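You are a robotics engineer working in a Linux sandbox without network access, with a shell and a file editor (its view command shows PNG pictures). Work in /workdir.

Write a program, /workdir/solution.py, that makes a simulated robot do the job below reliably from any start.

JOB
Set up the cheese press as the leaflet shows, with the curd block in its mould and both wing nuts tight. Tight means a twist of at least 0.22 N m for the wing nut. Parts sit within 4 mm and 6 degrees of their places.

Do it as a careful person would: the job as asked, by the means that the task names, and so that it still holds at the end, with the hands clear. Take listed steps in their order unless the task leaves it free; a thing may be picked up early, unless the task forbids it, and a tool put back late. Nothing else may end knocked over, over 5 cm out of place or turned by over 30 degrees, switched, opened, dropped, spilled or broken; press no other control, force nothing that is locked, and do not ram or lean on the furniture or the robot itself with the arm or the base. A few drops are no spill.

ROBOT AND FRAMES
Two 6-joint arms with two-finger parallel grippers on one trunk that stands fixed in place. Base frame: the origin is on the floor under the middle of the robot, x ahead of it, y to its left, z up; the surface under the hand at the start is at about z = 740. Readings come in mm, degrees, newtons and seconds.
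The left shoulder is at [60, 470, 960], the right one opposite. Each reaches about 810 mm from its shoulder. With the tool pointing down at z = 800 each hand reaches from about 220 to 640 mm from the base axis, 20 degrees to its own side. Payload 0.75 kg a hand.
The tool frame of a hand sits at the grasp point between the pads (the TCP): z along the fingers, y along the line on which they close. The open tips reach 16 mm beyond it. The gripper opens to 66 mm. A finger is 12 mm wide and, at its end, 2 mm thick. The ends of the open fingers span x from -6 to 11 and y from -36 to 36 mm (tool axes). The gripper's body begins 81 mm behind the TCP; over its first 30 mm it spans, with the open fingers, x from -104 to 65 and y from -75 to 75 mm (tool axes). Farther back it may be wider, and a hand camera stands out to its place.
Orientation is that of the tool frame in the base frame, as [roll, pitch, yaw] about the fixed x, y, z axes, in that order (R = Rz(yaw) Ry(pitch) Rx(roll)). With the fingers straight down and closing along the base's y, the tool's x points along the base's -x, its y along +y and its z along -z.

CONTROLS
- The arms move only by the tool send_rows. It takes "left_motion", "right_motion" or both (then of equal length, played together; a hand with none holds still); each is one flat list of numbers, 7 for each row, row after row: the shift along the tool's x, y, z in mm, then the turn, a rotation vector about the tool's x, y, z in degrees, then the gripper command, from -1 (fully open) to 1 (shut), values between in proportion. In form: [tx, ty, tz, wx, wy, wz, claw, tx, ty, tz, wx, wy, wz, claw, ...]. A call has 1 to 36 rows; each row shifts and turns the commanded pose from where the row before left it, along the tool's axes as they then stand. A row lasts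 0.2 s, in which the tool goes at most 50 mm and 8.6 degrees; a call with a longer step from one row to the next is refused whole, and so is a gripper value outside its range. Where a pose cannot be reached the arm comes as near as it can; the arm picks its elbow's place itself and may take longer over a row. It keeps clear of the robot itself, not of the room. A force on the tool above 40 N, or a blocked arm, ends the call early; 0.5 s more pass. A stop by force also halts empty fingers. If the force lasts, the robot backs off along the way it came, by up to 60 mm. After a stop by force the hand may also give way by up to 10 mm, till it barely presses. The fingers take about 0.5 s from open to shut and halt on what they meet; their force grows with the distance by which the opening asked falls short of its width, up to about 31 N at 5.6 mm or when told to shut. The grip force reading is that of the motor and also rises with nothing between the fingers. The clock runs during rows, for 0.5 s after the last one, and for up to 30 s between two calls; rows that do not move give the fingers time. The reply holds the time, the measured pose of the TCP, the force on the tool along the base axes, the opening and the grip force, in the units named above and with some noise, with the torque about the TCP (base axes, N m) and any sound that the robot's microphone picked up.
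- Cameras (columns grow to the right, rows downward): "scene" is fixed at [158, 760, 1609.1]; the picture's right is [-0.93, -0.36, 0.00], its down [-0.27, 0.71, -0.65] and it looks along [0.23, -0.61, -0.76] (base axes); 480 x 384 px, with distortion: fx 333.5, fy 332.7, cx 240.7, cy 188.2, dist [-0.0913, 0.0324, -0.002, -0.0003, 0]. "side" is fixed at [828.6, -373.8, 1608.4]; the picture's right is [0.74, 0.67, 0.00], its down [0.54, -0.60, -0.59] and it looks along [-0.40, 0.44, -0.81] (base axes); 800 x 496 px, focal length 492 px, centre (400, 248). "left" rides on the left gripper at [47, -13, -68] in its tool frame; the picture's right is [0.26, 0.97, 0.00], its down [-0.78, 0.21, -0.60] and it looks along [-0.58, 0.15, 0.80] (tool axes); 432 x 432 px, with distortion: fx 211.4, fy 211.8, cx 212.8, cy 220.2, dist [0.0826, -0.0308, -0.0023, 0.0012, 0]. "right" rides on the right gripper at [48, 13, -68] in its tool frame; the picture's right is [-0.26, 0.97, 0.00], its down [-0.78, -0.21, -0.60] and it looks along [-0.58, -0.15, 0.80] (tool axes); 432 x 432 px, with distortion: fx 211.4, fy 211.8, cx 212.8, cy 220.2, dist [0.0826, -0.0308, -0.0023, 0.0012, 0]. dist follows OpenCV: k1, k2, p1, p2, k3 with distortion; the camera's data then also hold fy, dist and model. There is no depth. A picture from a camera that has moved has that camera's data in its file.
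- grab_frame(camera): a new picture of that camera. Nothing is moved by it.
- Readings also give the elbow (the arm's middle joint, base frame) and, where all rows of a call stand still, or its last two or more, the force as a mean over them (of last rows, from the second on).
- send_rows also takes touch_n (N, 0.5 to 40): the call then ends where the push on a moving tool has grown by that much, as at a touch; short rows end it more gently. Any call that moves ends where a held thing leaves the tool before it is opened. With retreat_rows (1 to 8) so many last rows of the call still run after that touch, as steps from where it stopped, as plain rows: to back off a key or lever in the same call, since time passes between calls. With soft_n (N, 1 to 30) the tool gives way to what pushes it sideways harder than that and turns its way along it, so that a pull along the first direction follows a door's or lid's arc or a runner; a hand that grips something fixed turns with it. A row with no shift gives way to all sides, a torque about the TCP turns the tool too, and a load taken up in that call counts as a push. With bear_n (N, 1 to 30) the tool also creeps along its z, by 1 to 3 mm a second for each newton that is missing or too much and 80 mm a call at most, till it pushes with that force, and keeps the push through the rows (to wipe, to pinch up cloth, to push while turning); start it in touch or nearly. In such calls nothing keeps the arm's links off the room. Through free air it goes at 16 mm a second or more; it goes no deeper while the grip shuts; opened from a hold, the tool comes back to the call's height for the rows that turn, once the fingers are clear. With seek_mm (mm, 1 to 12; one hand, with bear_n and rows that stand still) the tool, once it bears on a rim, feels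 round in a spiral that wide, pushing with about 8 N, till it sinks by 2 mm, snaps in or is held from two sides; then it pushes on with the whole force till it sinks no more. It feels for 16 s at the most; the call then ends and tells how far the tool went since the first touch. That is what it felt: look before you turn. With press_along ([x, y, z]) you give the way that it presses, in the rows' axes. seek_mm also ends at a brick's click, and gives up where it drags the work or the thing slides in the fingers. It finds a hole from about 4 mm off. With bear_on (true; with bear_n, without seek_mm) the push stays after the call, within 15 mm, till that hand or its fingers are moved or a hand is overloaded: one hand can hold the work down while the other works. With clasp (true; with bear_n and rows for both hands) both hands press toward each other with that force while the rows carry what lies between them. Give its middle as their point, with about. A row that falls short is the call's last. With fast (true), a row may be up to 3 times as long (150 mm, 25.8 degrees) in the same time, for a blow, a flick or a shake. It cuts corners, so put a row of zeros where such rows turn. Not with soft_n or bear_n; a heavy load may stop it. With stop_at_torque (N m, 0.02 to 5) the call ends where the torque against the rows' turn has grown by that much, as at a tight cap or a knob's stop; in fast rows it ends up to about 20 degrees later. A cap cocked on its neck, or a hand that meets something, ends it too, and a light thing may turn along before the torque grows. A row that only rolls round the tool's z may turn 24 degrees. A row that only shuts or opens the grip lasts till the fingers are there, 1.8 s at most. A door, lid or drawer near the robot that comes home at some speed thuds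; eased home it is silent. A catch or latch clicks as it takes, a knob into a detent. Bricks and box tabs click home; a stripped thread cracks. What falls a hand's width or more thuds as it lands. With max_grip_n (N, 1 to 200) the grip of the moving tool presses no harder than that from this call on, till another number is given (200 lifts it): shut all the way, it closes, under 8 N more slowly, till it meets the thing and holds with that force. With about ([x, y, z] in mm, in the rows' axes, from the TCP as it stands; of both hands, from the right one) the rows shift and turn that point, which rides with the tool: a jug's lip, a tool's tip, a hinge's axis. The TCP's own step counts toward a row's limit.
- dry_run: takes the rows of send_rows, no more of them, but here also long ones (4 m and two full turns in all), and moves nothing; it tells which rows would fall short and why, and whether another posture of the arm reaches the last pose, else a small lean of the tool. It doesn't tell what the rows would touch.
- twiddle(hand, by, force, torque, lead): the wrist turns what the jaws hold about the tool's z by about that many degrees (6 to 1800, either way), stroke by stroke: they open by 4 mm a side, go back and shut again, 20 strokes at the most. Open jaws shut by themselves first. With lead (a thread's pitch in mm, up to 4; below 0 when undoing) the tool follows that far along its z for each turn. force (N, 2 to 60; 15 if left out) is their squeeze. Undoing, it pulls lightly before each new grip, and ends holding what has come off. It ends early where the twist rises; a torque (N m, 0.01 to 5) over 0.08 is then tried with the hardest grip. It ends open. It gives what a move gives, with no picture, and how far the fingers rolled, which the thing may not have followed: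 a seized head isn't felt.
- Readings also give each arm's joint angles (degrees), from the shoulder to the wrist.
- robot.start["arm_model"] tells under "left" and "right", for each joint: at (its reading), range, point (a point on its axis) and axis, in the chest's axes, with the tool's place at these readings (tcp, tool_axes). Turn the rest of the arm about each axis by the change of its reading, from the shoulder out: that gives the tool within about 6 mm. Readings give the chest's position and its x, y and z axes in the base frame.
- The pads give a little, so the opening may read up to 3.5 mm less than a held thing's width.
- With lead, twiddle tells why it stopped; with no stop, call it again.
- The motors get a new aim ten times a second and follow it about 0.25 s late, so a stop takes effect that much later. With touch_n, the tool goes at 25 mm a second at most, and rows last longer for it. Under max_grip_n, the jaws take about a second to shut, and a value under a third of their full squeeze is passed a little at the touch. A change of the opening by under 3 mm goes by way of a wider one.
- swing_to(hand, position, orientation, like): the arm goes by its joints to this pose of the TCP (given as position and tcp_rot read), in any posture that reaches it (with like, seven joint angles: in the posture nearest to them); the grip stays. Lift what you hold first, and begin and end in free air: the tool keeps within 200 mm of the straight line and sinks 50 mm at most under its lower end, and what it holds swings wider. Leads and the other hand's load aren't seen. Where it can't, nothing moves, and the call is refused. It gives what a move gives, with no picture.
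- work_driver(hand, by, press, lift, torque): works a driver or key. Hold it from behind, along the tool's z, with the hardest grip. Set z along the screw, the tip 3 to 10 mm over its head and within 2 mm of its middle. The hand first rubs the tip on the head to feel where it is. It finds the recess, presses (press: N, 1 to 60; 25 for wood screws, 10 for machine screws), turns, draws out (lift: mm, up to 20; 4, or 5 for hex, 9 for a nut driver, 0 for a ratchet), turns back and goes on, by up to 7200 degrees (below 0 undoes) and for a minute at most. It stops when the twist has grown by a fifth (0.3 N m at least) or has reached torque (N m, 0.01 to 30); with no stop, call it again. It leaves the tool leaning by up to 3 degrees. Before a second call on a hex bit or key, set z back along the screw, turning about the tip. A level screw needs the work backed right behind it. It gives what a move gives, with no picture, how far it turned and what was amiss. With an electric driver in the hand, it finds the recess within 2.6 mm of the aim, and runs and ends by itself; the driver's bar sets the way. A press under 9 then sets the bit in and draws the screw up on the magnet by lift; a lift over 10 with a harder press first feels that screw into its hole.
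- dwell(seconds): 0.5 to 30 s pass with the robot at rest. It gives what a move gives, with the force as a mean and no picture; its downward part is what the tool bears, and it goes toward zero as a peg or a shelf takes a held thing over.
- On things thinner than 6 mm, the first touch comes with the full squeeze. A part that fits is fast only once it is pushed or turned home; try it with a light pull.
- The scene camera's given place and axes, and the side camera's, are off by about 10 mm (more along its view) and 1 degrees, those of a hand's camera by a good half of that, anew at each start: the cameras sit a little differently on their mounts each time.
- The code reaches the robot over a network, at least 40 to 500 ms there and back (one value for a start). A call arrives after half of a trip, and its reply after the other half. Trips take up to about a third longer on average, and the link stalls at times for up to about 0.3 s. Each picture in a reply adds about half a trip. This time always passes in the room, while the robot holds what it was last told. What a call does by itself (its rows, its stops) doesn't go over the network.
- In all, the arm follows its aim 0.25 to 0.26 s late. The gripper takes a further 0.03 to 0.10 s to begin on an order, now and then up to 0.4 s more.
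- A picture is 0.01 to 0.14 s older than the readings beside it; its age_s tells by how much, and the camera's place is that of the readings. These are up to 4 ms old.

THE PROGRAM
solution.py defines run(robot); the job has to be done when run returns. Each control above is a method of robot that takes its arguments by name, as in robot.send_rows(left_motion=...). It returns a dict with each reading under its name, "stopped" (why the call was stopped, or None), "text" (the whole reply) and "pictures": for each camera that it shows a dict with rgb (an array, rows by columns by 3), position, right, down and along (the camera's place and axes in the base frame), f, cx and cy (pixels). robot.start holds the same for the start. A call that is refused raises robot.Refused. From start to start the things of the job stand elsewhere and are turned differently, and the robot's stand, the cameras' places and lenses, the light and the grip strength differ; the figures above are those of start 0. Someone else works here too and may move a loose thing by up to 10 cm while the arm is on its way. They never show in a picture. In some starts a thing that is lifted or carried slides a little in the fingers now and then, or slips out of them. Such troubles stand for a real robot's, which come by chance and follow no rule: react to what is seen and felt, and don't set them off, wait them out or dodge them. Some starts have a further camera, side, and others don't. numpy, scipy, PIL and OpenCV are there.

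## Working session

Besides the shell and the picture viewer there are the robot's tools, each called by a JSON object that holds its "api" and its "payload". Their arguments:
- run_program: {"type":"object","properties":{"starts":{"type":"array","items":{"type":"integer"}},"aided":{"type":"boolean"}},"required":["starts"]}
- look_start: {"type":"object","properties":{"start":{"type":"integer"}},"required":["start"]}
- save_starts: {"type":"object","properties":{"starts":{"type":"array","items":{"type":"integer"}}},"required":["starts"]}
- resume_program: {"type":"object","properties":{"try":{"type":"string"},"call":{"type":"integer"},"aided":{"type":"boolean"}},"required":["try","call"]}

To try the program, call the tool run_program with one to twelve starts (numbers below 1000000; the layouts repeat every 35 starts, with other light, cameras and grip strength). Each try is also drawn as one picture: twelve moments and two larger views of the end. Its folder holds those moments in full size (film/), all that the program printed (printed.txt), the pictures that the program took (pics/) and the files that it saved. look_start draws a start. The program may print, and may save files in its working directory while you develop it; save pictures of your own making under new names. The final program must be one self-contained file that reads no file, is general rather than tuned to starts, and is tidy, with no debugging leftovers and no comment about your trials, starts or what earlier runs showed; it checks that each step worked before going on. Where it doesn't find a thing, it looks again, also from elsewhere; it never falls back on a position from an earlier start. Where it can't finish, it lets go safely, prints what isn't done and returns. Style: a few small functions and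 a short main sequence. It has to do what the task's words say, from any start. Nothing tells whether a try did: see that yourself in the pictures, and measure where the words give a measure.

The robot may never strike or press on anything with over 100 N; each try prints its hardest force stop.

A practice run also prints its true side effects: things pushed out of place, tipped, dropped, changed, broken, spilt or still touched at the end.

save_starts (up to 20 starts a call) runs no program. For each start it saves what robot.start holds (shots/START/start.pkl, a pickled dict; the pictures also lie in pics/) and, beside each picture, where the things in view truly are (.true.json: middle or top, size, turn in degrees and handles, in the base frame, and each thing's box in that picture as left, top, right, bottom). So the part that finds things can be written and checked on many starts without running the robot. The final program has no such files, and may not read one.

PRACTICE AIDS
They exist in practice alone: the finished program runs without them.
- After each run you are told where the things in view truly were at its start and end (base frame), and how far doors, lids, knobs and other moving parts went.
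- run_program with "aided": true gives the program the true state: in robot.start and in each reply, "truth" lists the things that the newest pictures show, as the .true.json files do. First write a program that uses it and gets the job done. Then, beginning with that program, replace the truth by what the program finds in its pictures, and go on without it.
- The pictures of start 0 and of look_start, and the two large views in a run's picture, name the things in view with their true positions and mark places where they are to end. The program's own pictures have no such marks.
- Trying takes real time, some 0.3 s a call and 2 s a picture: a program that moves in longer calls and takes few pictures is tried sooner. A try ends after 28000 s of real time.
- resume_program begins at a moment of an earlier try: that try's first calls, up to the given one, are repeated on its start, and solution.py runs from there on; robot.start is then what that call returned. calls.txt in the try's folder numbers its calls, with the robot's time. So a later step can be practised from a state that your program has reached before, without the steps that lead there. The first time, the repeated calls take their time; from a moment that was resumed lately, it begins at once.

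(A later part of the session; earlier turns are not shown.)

```bash
cd /workdir; ls; wc -l src/*.py
```

```text
dev
pics
runs
shots
solution.py
src
start0
view
   86 src/a_geometry.py
  116 src/b_shapes.py
  204 src/c_view.py
  221 src/d_arm.py
  152 src/e_hunt.py
  119 src/e_scene.py
  218 src/f_plan.py
  550 src/g_work.py
 1666 total
```

```bash
cd /workdir; cat src/g_work.py
```

```text
# ---------------------------------------------------------------- the work

LOOKOUTS = ((290, 450, 15, 0), (300, 220, 0, -10), (280, 40, -10, 0), (420, 60, -45, 10), (460, 200, 0, 0), (480, 400, -15, -10))
LATTICE = [np.array((x, y * side)) for side in (-1, 1) for y in (90, 270, 450) for x in (660, 490, 320)]
COUNTS = {kind: 1 + (kind in ("sleeve", "nut")) for kind in COLOURS}
NEAR, ASKEW, HELD = (6, 6, 0.7, 0.7, 0.7, 5), (3, 3, 3, 3, 3, 3), (3, 0.4, 3, 0.7, 5, 0.7)
STANDING, KNOWN = (3, 3, 2, 0.5, 0.5, 1.5), (0.4, 0.4, 0.4, 0.15, 0.15, 0.25)
SEATED, THREADED = (3, 3, 3, 2, 2, 2), (2, 2, 2, 0.3, 0.3, 40)
PITCH, TIGHT, FORK, PAD, IDLE = 1.25, 0.36, 26, 3.5, 52


class Bench:
    def __init__(self, robot):
        self.robot, self.parts = robot, []
        self.arms = [Arm(robot, side) for side in ("left", "right")]
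        self.busy = self.arms[0]

    def use(self, arm):
        if arm is not self.busy:
            self.busy.park()
        self.busy = arm
        return arm

    def nearer(self, spot):
        return min(self.arms, key=lambda arm: norm(arm.shoulder[:2] - spot))

    def loose(self, *kinds):
        return [part for part in self.parts if part.kind in kinds and part.seat is None]

    @property
    def base(self):
        return self.loose("base")[0]

    def is_stationed(self, tolerance):
        return min(norm(ends - rods(STATION), axis=1).max() for ends in permutations(rods(self.base.pose))) < tolerance

    def place(self, part, pose):
        """Notes where a part is; what is seated goes with the base."""
        part.pose = min((pose @ yaw for yaw in symmetries(part.kind)), key=lambda pose: norm(pose - part.pose))
        for other in self.parts:
            if other.seat is not None:
                other.pose = self.base.pose @ other.seat

    # ------------------------------------------------------------ looking

    def peer(self, spot, swing=0):
        """A picture of a spot on the table, from cruising height."""
        arm = self.use(self.nearer(spot))
        bearing, distance = arm.bearing(spot), norm(spot - arm.shoulder[:2])
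        radius = np.clip(distance - 90, 260, 520)
        lean = np.clip((distance - radius - 90) / 6, -25, 15)
        arm.travel(arm.above(flat(*arm.shoulder[:2], bearing - swing / 4) @ shift(radius) @ turn("z", swing) @ downward(lean)))
        return arm.look()

    def stoop(self, part):
        """Up to three pictures of a part from different sides, from as close as the hand can safely come."""
        middle, others, views = apply(part.pose, part.shape.middle), solids(self.parts) + [PLATFORM], []
        arm = self.use(self.nearer(middle[:2]))
        for swing in (0, 50, -50, 100, -100, 150, -150):
            for back, lean in product(np.arange(70, 230, 20) + part.shape.radius, (0, 15, -15, 30, 45)):
                tool = flat(*middle[:2], arm.bearing(middle) + swing, middle[2]) @ downward(lean) @ shift(15, 0, -back)
                eye = apply(inv(PLATFORM[1]) @ tool, arm.mount[:3, 3])
                if (len(views) < 3 and arm.slack(tool) > 5 and gap(hand(OPEN), tool, others) > 25
                        and not PLATFORM[0].hides([middle - (0, 0, TABLE)], eye)[0]):
                    arm.travel(tool)
                    views.append(arm.look())
                    break
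        return views

    def refit(self, view, part, spread=NEAR):
        """Corrects a part's pose by a picture. False if it does not show where it should, None if that place is hidden."""
        pose = part.pose
        if spread != KNOWN and part.kind != "curd" and pose[2, 3] < TABLE + 6 and pose[2, 2] > 0.995:
            pose = flat(*part.spot, heading(pose[:, 0]))
        elif spread != KNOWN and part.kind != "base" and pose[2, 2] < 0.995:
            spread = ASKEW
        spread = np.maximum(spread, {"curd": (0, 0, 4, 6, 6, 0), "nut": (0, 0, 0, 0, 0, 20)}.get(part.kind, 0))
        found = search(view, part.kind, pose, spread, solids(self.parts, part))
        if found.quality < 0.22 or found.share < 0.08:
            return False if found.share > 0.15 else None
        self.place(part, found.pose)
        return True

    def miss(self, part):
        """A part that does not show from close by is sought from above. If it is there after all, it is trusted next time."""
        if norm(part.spot - part.missed) > 5:
            part.missed = part.spot
            raise Mishap(f"the {part.kind} does not show where it was")

    def confirm(self, arm, part, spread=NEAR):
        """A close look before the hand goes down."""
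        planned, part.doubtful = part.spot, True
        if not self.refit(arm.look(), part, spread):
            self.miss(part)
        if norm(part.spot - planned) > 12:
            raise Mishap(f"the {part.kind} has moved")

    def relocate(self, part):
        """Looks for a part where it was believed to be, and then all over the table. It may lie anyhow."""
        if part.kind == "base":
            return self.relocate_base(part)
        known, last, best = [other for other in self.parts if other is not part], part.pose, (0.22, None)
        seats = [seat_on(self.base.pose, part.kind, side) for side in (1, -1)[:COUNTS[part.kind]]]
        spots = sorted(LATTICE, key=lambda spot: norm(spot - part.spot) + 200 * (self.nearer(spot) is not self.nearer(part.spot)))
        for spot in [part.spot] + spots:
            views = [self.peer(spot, swing) for swing in (40, 0, -40)]
            found = hunt(views, part, known, seats, [last] + [other.pose for other in find(views, part.kind, known)])
            if found[0][0] > max(best[0] - 0.05, 0.17):
                part.pose = found[0][1]
                best = max(best, hunt(views + self.stoop(part), part, known, seats, [pose for _, pose in found[:3]])[0], key=lambda pair: pair[0])
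            if best[0] > 0.38:
                break
        if best[1] is None:
            raise Stuck(f"the {part.kind} cannot be found")
        part.pose = best[1]
        part.pose = max(equivalents(part), key=lambda pose: round(pose[2, 2], 2))

    def relocate_base(self, base):
        views = [self.peer(base.spot)]
        if self.refit(views[0], base, LEVEL):
            return
        known = [part for part in self.parts if part is not base and part.seat is None]
        for spot, swing in [(base.spot, 40), (base.spot, -40)] + [(spot, swing) for swing in (0, 35) for spot in LATTICE]:
            views.append(self.peer(spot, swing))
            for found in find(views[-2:], "base", known):
                return self.place(base, found.pose)
        raise Stuck("the base cannot be found")

    def inspect(self, arm, part):
        """Measures how the part lies in the hand, where it may have slid or swung, and returns the picture."""
        view, believed, spin = arm.look(), arm.pose @ inv(part.hold), 20 * (part.kind == "nut")
        pads, slides = arm.pose @ shift(3, 0, 8), np.arange(-3, part.shape.corners[:, 2].max() / 2.5 + 3, 3)
        starts = [shift(z=-slide) @ pads @ turn("y", swing) @ inv(pads) @ believed @ turn("z", yaw)
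                  for slide, swing, yaw in product(slides, (0, 7, -7, 15, -15), {0, spin, -spin})]
        colour, freedom = (0, 80) if part.kind == "block" else (0.5, 200)
        found = max((view.fit(part.shape, start, np.add(HELD, (0, 0, 0, 0, 0, spin / 2))) for start in starts),
                    key=lambda found: found.quality + colour * view.agreement(part.kind, found.pose)
                    - norm(untwist(inv(believed) @ found.pose)[:5]) / freedom)
        part.pose, part.hold = found.pose, inv(found.pose) @ arm.pose
        if found.quality < 0.3 or norm(untwist(inv(believed) @ found.pose)[3:5]) > 12:
            raise Mishap(f"the {part.kind} has shifted in the fingers")
        return view

    # ------------------------------------------------------------ handling

    def pick(self, part, way):
        """Takes a part as planned, after a close look."""
        arm, part.pose = self.use(way.arm), way.source
        arm.opening = way.opening
        arm.travel(way.source @ way.approach @ BACK)
        self.confirm(arm, part)
        tool = part.pose @ way.approach
        if arm.slack(tool) < 0:
            part.doubtful = False
            raise Mishap(f"the {part.kind} is too far for this grip")
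        part.failed.append(way.width)
        arm.move(tool @ shift(z=-27))
        arm.trim(tool @ shift(z=-27), 1.5)
        arm.move(tool @ shift(z=-8), 6)
        if arm.sink(tool) > 4.5:
            raise Mishap(f"the fingers do not get round the {part.kind}")
        arm.ease()
        if abs(arm.force[2]) < 5:
            arm.trim(tool, 2)
        hold = way.hold @ shift(*(inv(tool) @ arm.pose)[:3, 3] * (1, 0, 1))
        arm.grip(0, max_grip_n=12 if part.kind == "curd" else 200)
        width = min(way.width, FITS[part.kind].width)
        if not max(width - 3.5, 1.5) < arm.width < way.width + 3:
            arm.grip(way.opening)
            raise Mishap(f"the {part.kind} was not caught")
        part.hold, part.failed, arm.least_width = hold, [], max(width - 5, 1.5)
        arm.lift(30, 12)

    def carry(self, arm, part, goal):
        """Takes the tool to the goal low over the table, and higher where something is in the way."""
        others = solids(self.parts, part) + [PLATFORM]

        def clear(tool):
            pose = tool @ inv(part.hold)
            return (apply(pose, part.shape.corners)[:, 2].min() > TABLE + 25 and gap(hand(loosened(part.kind)), tool, others) > 16
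                    and min(gap(part.shape, shift(z=-slide) @ pose, others) for slide in (0, 22)) > 16)

        change = arm.solve(goal) - arm.joints
        path = [arm.true_pose(arm.joints + k * change) for k in np.linspace(0, 1, 2 + int(max(abs(change) / (3, 5, 5, 8, 8, 8))))]
        heights = [next((z for z in np.arange(tool[2, 3], CRUISE, 12) if clear(arm.above(tool, z))), CRUISE) for tool in path]
        path = [arm.above(tool, max(heights[max(i - 1, 0):i + 3])) for i, tool in enumerate(path)]
        arm.follow(line(arm.pose, path[0], 25) + path[1:] + line(path[-1], goal, 25))

    def let_go(self, arm, part):
        part.pose, part.hold, arm.least_width = arm.pose @ inv(part.hold), None, -math.inf
        arm.ease()
        opening = min(arm.width + 11, OPEN)
        arm.grip(opening, max_grip_n=200)
        if part.kind == "curd" and arm.width < opening - 3:  # the fingertips have met the mould's walls
            arm.grip(arm.width - 2)
            arm.lift(12, 4)
            arm.grip(opening)
        if abs(arm.pose[2, 1]) > 0.55:  # the part rests on the lower finger and has to slide off
            arm.grip(OPEN)
            tip = shift(*apply(arm.pose, (4, -33 * np.sign(arm.pose[2, 1]), 14.5)))
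            swing = [tip @ righting(arm.pose, angle) @ inv(tip) @ arm.pose for angle in np.linspace(0, tilt(-arm.pose[:, 2]), 12)]
            arm.follow(takewhile(lambda tool: arm.slack(tool) > 0, swing), free=False)
        arm.lift(55)

    def put_down(self, arm, part, goal):
        tool = goal @ landing(part.kind, part.hold)
        self.carry(arm, part, shift(z=30) @ tool)
        arm.sink(shift(z=-3) @ tool)
        self.let_go(arm, part)
        was_level, part.pose = tilt(part.pose[:, 2]) < 12, flat(*part.spot, heading(part.pose[:, 0]))
        part.doubtful = not (was_level and self.refit(arm.look(), part))

    def recover(self):
        """After a mishap: sets down what the hand still holds, and looks for whatever may have moved."""
        arm = self.busy
        for part in self.parts:
            if part.hold is not None and arm.least_width > -math.inf:
                arm.lift(40)
                held = Carry(0, arm, hold=part.hold, width=round(arm.width))
                way = plan_landing([held], part, held, solids(self.parts, part), [])
                if not way:
                    raise Stuck(f"there is no room for the {part.kind}")
                self.put_down(arm, part, way.goal)
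            elif part.hold is not None:
                fallen = arm.pose @ inv(part.hold)
                part.pose, part.hold = flat(*fallen[:2, 3], heading(fallen[:, 0])), None
        if arm.opening < OPEN and any(part.doubtful for part in self.parts):
            arm.lift(50)
            arm.grip(OPEN, max_grip_n=200)
        for part in self.parts:
            if part.doubtful:
                self.relocate(part)
                part.doubtful = False
                if part.kind in FITS and part.kind != "nut":
                    self.adopt(part)

    def adopt(self, part):
        """A part may have come to rest just where it belongs."""
        for side, pose, yaw in product((1, -1), equivalents(part), symmetries(part.kind)):
            seat = seat_on(self.base.pose, part.kind, side) @ yaw
            error = untwist(inv(seat) @ pose)
            if norm(error[:2]) < 4.5 and abs(error[2]) < 3.5 and norm(error[3:5]) < 4 and abs(error[5]) < 6 + 10 * (part.kind == "sleeve"):
                part.pose, part.seat = seat, inv(self.base.pose) @ seat
                return

    def insert(self, arm, part, seat):
        """Lowers the held part to its seat on the base. Where it does not go in, tries again a little to the side."""
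        fit = FITS[part.kind]
        rise = fit.entry - fit.seat

        def tool(z, aside=(0, 0)):
            pose = shift(*aside, z) @ self.base.pose @ seat @ part.hold
            if arm.slack(pose) < -3:
                raise Mishap(f"the {part.kind} cannot reach its seat in this grip")
            return pose

        def has_gone_in(depth):
            self.inspect(arm, part)
            error = untwist(inv(self.base.pose @ seat) @ part.pose)
            return error[2] < depth + 5 and norm(error[3:5]) < 4

        self.carry(arm, part, tool(rise + 40))
        self.base.doubtful, seen = True, [self.refit(self.inspect(arm, part), self.base, KNOWN)]
        aside, drift = np.zeros(2), turn("z", arm.bearing(self.base.spot))[:2, 0] * 0.8
        for attempt in range(6):
            arm.steer([arm.solve(tool(rise + 16))])
            seen.append(self.refit(self.inspect(arm, part), self.base, KNOWN))
            if False in seen and True not in seen:
                self.miss(self.base)
            arm.settle(tool(rise + (8 if part.kind == "curd" else 4), aside))
            depth = rise + 9 - tip_height(part.hold) if part.kind == "curd" else fit.drop - 1
            home = tool(depth, aside - drift)
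            if self.start_thread(arm, part, home) if part.kind == "nut" else arm.wriggle(home) and has_gone_in(depth):
                if part.kind == "curd":
                    arm.trim(tool(depth), 0.7)
                    if arm.pose[2, 3] < tool(depth - 3)[2, 3]:
                        arm.move(tool(depth + 1), 2, free=False)
                self.base.doubtful = False
                return
            aside = turn("z", 137 * attempt)[:2, 0] * (0.5 + 0.2 * attempt) + np.clip(18 * part.pose[:2, 2], -1.6, 1.6)
            arm.move(arm.above(arm.pose, tool(rise + 16)[2, 3] + 6), 6, free=False)
        raise Mishap(f"the {part.kind} does not go in")

    def is_seated(self, view, part, seat):
        self.refit(view, self.base, STANDING)
        goal, enclosed = self.base.pose @ seat, part.kind in ("curd", "block")
        found = sight(view, part.kind, goal, LEVEL if enclosed else SEATED, solids(self.parts, part))
        error = untwist(inv(goal) @ found.pose)
        return found.quality > 0.42 - 0.15 * enclosed and norm(error[:2]) < 5 and (enclosed or abs(error[2]) < 4.5)

    def start_thread(self, arm, nut, home):
        """Sets the nut on the rod's end and turns it under light pressure. True if it then holds against a pull."""
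        arm.sink(home)
        start, nut.turned, nut.bears = upright(arm.pose @ inv(nut.hold)), 165 - arm.joints[5], False
        arm.follow([start @ turn("z", 1400 * k) @ shift(2.2 * math.sin(math.pi * min(1.5 * k, 1)), 0, -4 - k)
                    @ turn("z", -(1400 + nut.turned) * k) @ nut.hold for k in np.linspace(0, 1, 45)[1:]], free=False)
        level = arm.pose
        for pull in range(2, 17, 2):
            arm.move(shift(z=pull) @ level, free=False)
            rise = arm.pose[2, 3] - level[2, 3]
            if rise > 6 or arm.force[2] < -7 and rise < pull - 2:
                break
        held = rise < 6 or arm.force[2] < -9
        if held:
            arm.move(shift(z=-1) @ level, free=False)
        return held

    def straddle(self, arm, nut, offset=0.0):
        """Sets the half-open fingers to both sides of the hub, between the wings, with a stroke of the wrist ahead."""
        def stance():
            pose = flat(*nut.spot, heading(nut.pose[:, 0]), self.base.pose[2, 3] + ROD_TOP + 9)
            return min((pose @ yaw @ downward() @ shift(-offset) for yaw in symmetries("nut")), key=lambda tool: abs(arm.solve(tool)[5] + 80))

        self.use(arm).grip(OPEN)
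        if offset or not arm.aligned or norm((stance() - arm.pose)[:3, 3]) > 8:
            arm.travel(shift(z=35) @ stance())
            self.sight_nut(arm.look(), nut)
            arm.settle(stance(), 1)
        else:
            arm.roll(arm.solve(stance())[5] - arm.goal[5], pace=22)
        arm.grip(FORK)
        if arm.width > FORK + 3:
            arm.grip(OPEN)
            arm.lift(35)
            raise Mishap("the fingers have met the nut's wings")

    def sight_nut(self, view, nut):
        found = search(view, "nut", nut.pose, THREADED, solids(self.parts, nut))
        if found.quality < 0.18:
            nut.seat, nut.doubtful = None, True
            raise Mishap("the nut is not on its rod")
        nut.pose = upright(found.pose)
        nut.seat = inv(self.base.pose) @ nut.pose

    def advance(self, nut, angle):
        """Notes how far the nut went with a stroke of that angle, the first part of which is idle."""
        angle = max(angle - IDLE, 0)
        nut.pose = nut.pose @ shift(z=-PITCH * angle / 360) @ turn("z", -angle)
        nut.seat, nut.turned = inv(self.base.pose) @ nut.pose, nut.turned + angle

    def tow(self, tow):
        """Pinches a rod and draws the base along."""
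        arm, base = self.use(tow.arm), self.base
        arm.opening = 40
        arm.travel(shift(z=85) @ tow.tools[0])
        self.confirm(arm, base)
        slip = min(rods(base.pose) - rods(tow.track[0])[0], key=norm)
        tools = [shift(*slip * k) @ tool for k, tool in zip(np.linspace(1, 0, len(tow.tools)), tow.tools)]
        arm.settle(tools[0], 1.5)
        arm.grip(0)
        lead = np.zeros(3)
        for tool in tools[1:] + tools[-1:] * 2:
            if not 4 < arm.width < 11 or arm.slack(shift(*lead) @ tool) < 0 or not arm.follow([shift(*lead) @ tool], free=False):
                break
            lead += 0.6 * (tool[:3, 3] - arm.pose[:3, 3])
            lead *= min(1, 70 / (norm(lead) + 1e-9))
        arm.ease()
        self.place(base, tow.track[np.argmin([norm(tool[:3, 3] - arm.pose[:3, 3]) for tool in tools])])
        arm.grip(40)
        arm.lift(85)

    def push(self, part):
        """Slides a part that no grip can take with the shut fingers."""
        arm, start, end = plan_push(self.arms, part, solids(self.parts, part))
        if not arm:
            raise Stuck(f"the {part.kind} is out of reach")
        self.use(arm).opening = OPEN
        arm.travel(arm.above(start, start[2, 3] + 100))
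        self.confirm(arm, part)
        arm.grip(0)
        arm.move(shift(z=45) @ start)
        level = shift(z=max(arm.sink(start) - 4, 0))
        arm.follow(line(level @ start, level @ end, 8), free=False)
        part.pose, part.failed = shift(*(end - start)[:2, 3] * 0.6) @ part.pose, [0] * (part.failed.count(0) + 1)
        arm.ease()

    def move_aside(self, part, side=1, taboo=()):
        """Sets a part down in a free place from where it can be seated. False if no hand can take it."""
        taker = plan_taker(self.arms, part, self.base.pose if self.is_stationed(25) else STATION, side)
        way = plan_shift(self.arms, part, taker, solids(self.parts, part), [(SHAPES["base"], STATION), *taboo])
        if way:
            self.pick(part, way)
            self.put_down(way.arm, part, way.goal)
        return bool(way)

    def make_accessible(self, part, side):
        """Moves the part to a handier place, or else takes off a mould that it is caught in, or moves a neighbour, or pushes the part."""
        if np.count_nonzero(part.failed) < 3 and self.move_aside(part, side):
            return
        mould = self.seated("mould")
        if part.kind == "curd" and mould and norm(apply(inv(mould.pose) @ part.pose, part.shape.middle) - mould.shape.middle) < 12:
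            mould.seat = None
            self.move_aside(mould)
            return
        neighbours = [other for other in self.loose(*FITS) if other is not part and gap(part.shape, part.pose, solids([other])) < 45]
        crowded = next(pickups(self.arms, part, solids(set(self.parts) - {part, *neighbours})), None)
        if np.count_nonzero(part.failed) > 2 or not (crowded and any(map(self.move_aside, neighbours))):
            self.push(part)

    # ------------------------------------------------------------ steps, each true once it is done

    def survey(self):
        """Finds the parts, and with their help the arms' joint offsets."""
        views = []
        self.arms[1].park()
        for arm, (x, y, yaw, lean) in product(self.arms, LOOKOUTS):
            self.use(arm).travel(flat(x, y * arm.sign, yaw * arm.sign, CRUISE + 5) @ downward(lean))
            views.append(arm.look())
        for kinds, spread in ((("leaflet", "base", "bar", "mould", "board", "grid", "block"), ROUGH), (COUNTS, LEVEL)):
            self.parts = []
            for kind in kinds:
                self.parts += find(views, kind, self.parts, COUNTS[kind], spread)
            calibrate(self.arms, self.parts)
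            for view in views:
                view.pose = view.arm.true_pose(view.joints) @ view.arm.mount
        for kind in ("base", "bar", "mould", "block", "curd", "sleeve", "nut"):
            while len(self.loose(kind)) < COUNTS[kind]:
                self.parts.append(Part(kind, flat(560, 300 if kind in ("mould", "curd") else -300, 0)))
                self.relocate(self.parts[-1])
        return True

    def uncover_grid(self):
        """Takes the curd off the grid, where it may lie and even hide it."""
        curd = self.loose("curd")[0]
        if not self.loose("grid"):
            self.parts.append(Part("grid", flat(*curd.spot, heading(curd.pose[:, 0]))))
        grid = self.loose("grid")[0]
        if gap(curd.shape, curd.pose, solids([grid])) > 4:
            return True
        if not self.move_aside(curd):
            self.push(curd)
        grid.doubtful = True

    def fetch_base(self):
        """Brings the base to where the hands can stand upright over both rods."""
        if self.is_stationed(13):
            return True
        tow, track, blocking = plan_tows(self.arms, self.base, [part for part in self.parts if part is not self.base and part.seat is None])
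        if not any(self.move_aside(part, taboo=track) for part in blocking):
            self.tow(tow)
            for part in blocking:
                part.doubtful = True

    def seated(self, kind, side=0):
        return next((part for part in self.parts if part.kind == kind and part.seat is not None
                     and side * (part.spot - self.base.spot)[1] >= 0), None)

    def install(self, kind, side=0):
        if self.seated(kind, side):
            return True
        if not self.is_stationed(25) and not self.fetch_base():
            return False
        if kind == "curd" and not self.seated("mould"):
            self.install("mould")
            return False
        for stray in self.loose(*FITS.keys() - {kind}):
            if bottoms(stray.shape, stray.pose) > 25 and norm(stray.spot - self.base.spot) < 120:
                return self.make_accessible(stray, 1)
        seat = seat_on(self.base.pose, kind, side)
        ways = [(plan_seating(self.arms, part, seat, solids(self.parts, part)), part) for part in self.loose(kind)]
        way, part = min(ways, key=lambda pair: (pair[1].pose[2, 3] < TABLE + 25, pair[0].cost if pair[0] else 100 + norm(pair[1].spot - seat[:2, 3])))
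        if not way or part.failed and way.cost > 8:
            return self.make_accessible(part, side)
        arm, seat = way.arm, inv(self.base.pose) @ way.goal
        self.use(arm).opening = OPEN
        arm.travel(shift(z=FITS[kind].entry - FITS[kind].seat + 40) @ way.goal @ way.hold)
        self.confirm(arm, self.base, STANDING)
        self.base.doubtful = False
        self.pick(part, way)
        self.insert(arm, part, seat)
        if kind == "nut":
            seat, part.arm = inv(self.base.pose) @ upright(arm.pose @ inv(part.hold)), arm
        self.let_go(arm, part)
        if kind == "nut" or self.is_seated(arm.look(), part, seat):
            part.seat, part.pose, part.doubtful = seat, self.base.pose @ seat, False

    def run_down(self, side, angle=math.inf):
        """Spins a nut on by its wings until it has made that angle or begins to bear."""
        if not self.install("nut", side):
            return False
        nut = self.seated("nut", side)
        while nut.turned < angle and not nut.bears:
            if nut.turned > 3600:
                nut.seat, nut.doubtful = None, True
                raise Mishap("the nut turns without going down")
            self.straddle(nut.arm, nut)
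            self.advance(nut, nut.arm.roll(165 - nut.arm.joints[5], pace=16 if nut.turned < 1600 else 5, stop_at_torque=0.13))
            nut.bears = nut.arm.stopped and nut.turned > 1400
        nut.arm.grip(OPEN)
        return True

    def tighten(self, side):
        """Pushes both wings round in small steps until the twist is well above the mark."""
        if not self.run_down(side):
            return False
        nut = self.seated("nut", side)
        arm = nut.arm
        self.straddle(arm, nut, PAD)
        start, wrist, angle = arm.true_pose(arm.goal) @ shift(PAD), arm.joints[5], 25
        while arm.joints[5] < 160 and arm.torque[2] < TIGHT and norm(apply(arm.pose, (PAD, 0, 0))[:2] - nut.spot) < 6:
            angle += 3 if angle > IDLE - 15 else 6
            arm.follow([start @ turn("z", angle) @ shift(-PAD)], free=False)
        tight = arm.torque[2] >= TIGHT and angle > IDLE - 25
        self.advance(nut, arm.joints[5] - wrist)
        arm.roll(-15)
        arm.grip(OPEN)
        arm.lift(40)
        return tight

    def persist(self, step, *arguments):
        mishaps = []
        for _ in range(20):
            try:
                self.recover()
                if step(*arguments):
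                    return
            except Mishap as mishap:
                mishaps.append(str(mishap))
                if mishaps.count(str(mishap)) > 5:
                    raise Stuck(mishap) from None
                print(f"Trying again: {mishap}.")
        raise Stuck("it went wrong too often")

    def withdraw(self):
        """Sets down what is held and takes the hands clear."""
        for part in self.parts:
            part.doubtful = False
        for action in (self.recover, lambda: self.busy.grip(OPEN, max_grip_n=200), self.busy.park):
            with suppress(Exception):
                action()


def run(robot):
    bench = Bench(robot)
    steps = [("find the parts", bench.survey), ("uncover the grid", bench.uncover_grid), ("place the base", bench.fetch_base)]
    steps += [(f"fit the {kind}", bench.install, kind) for kind in ("grid", "mould", "curd", "block", "bar")]
    steps += [("fit the right sleeve", bench.install, "sleeve", -1), ("fit the left sleeve", bench.install, "sleeve", 1),
              ("screw on the right nut", bench.run_down, -1, 1900), ("screw on the left nut", bench.run_down, 1),
              ("tighten the left nut", bench.tighten, 1), ("tighten the right nut", bench.tighten, -1),
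              ("check the left nut", bench.tighten, 1), ("check the right nut", bench.tighten, -1)]
    try:
        while steps:
            bench.persist(*steps[0][1:])
            steps.pop(0)
        print("The press is set up.")
    except Exception as reason:
        print(f"Gave up: {reason}. Not done: {', '.join(step[0] for step in steps)}.")
    finally:
        bench.withdraw()
```

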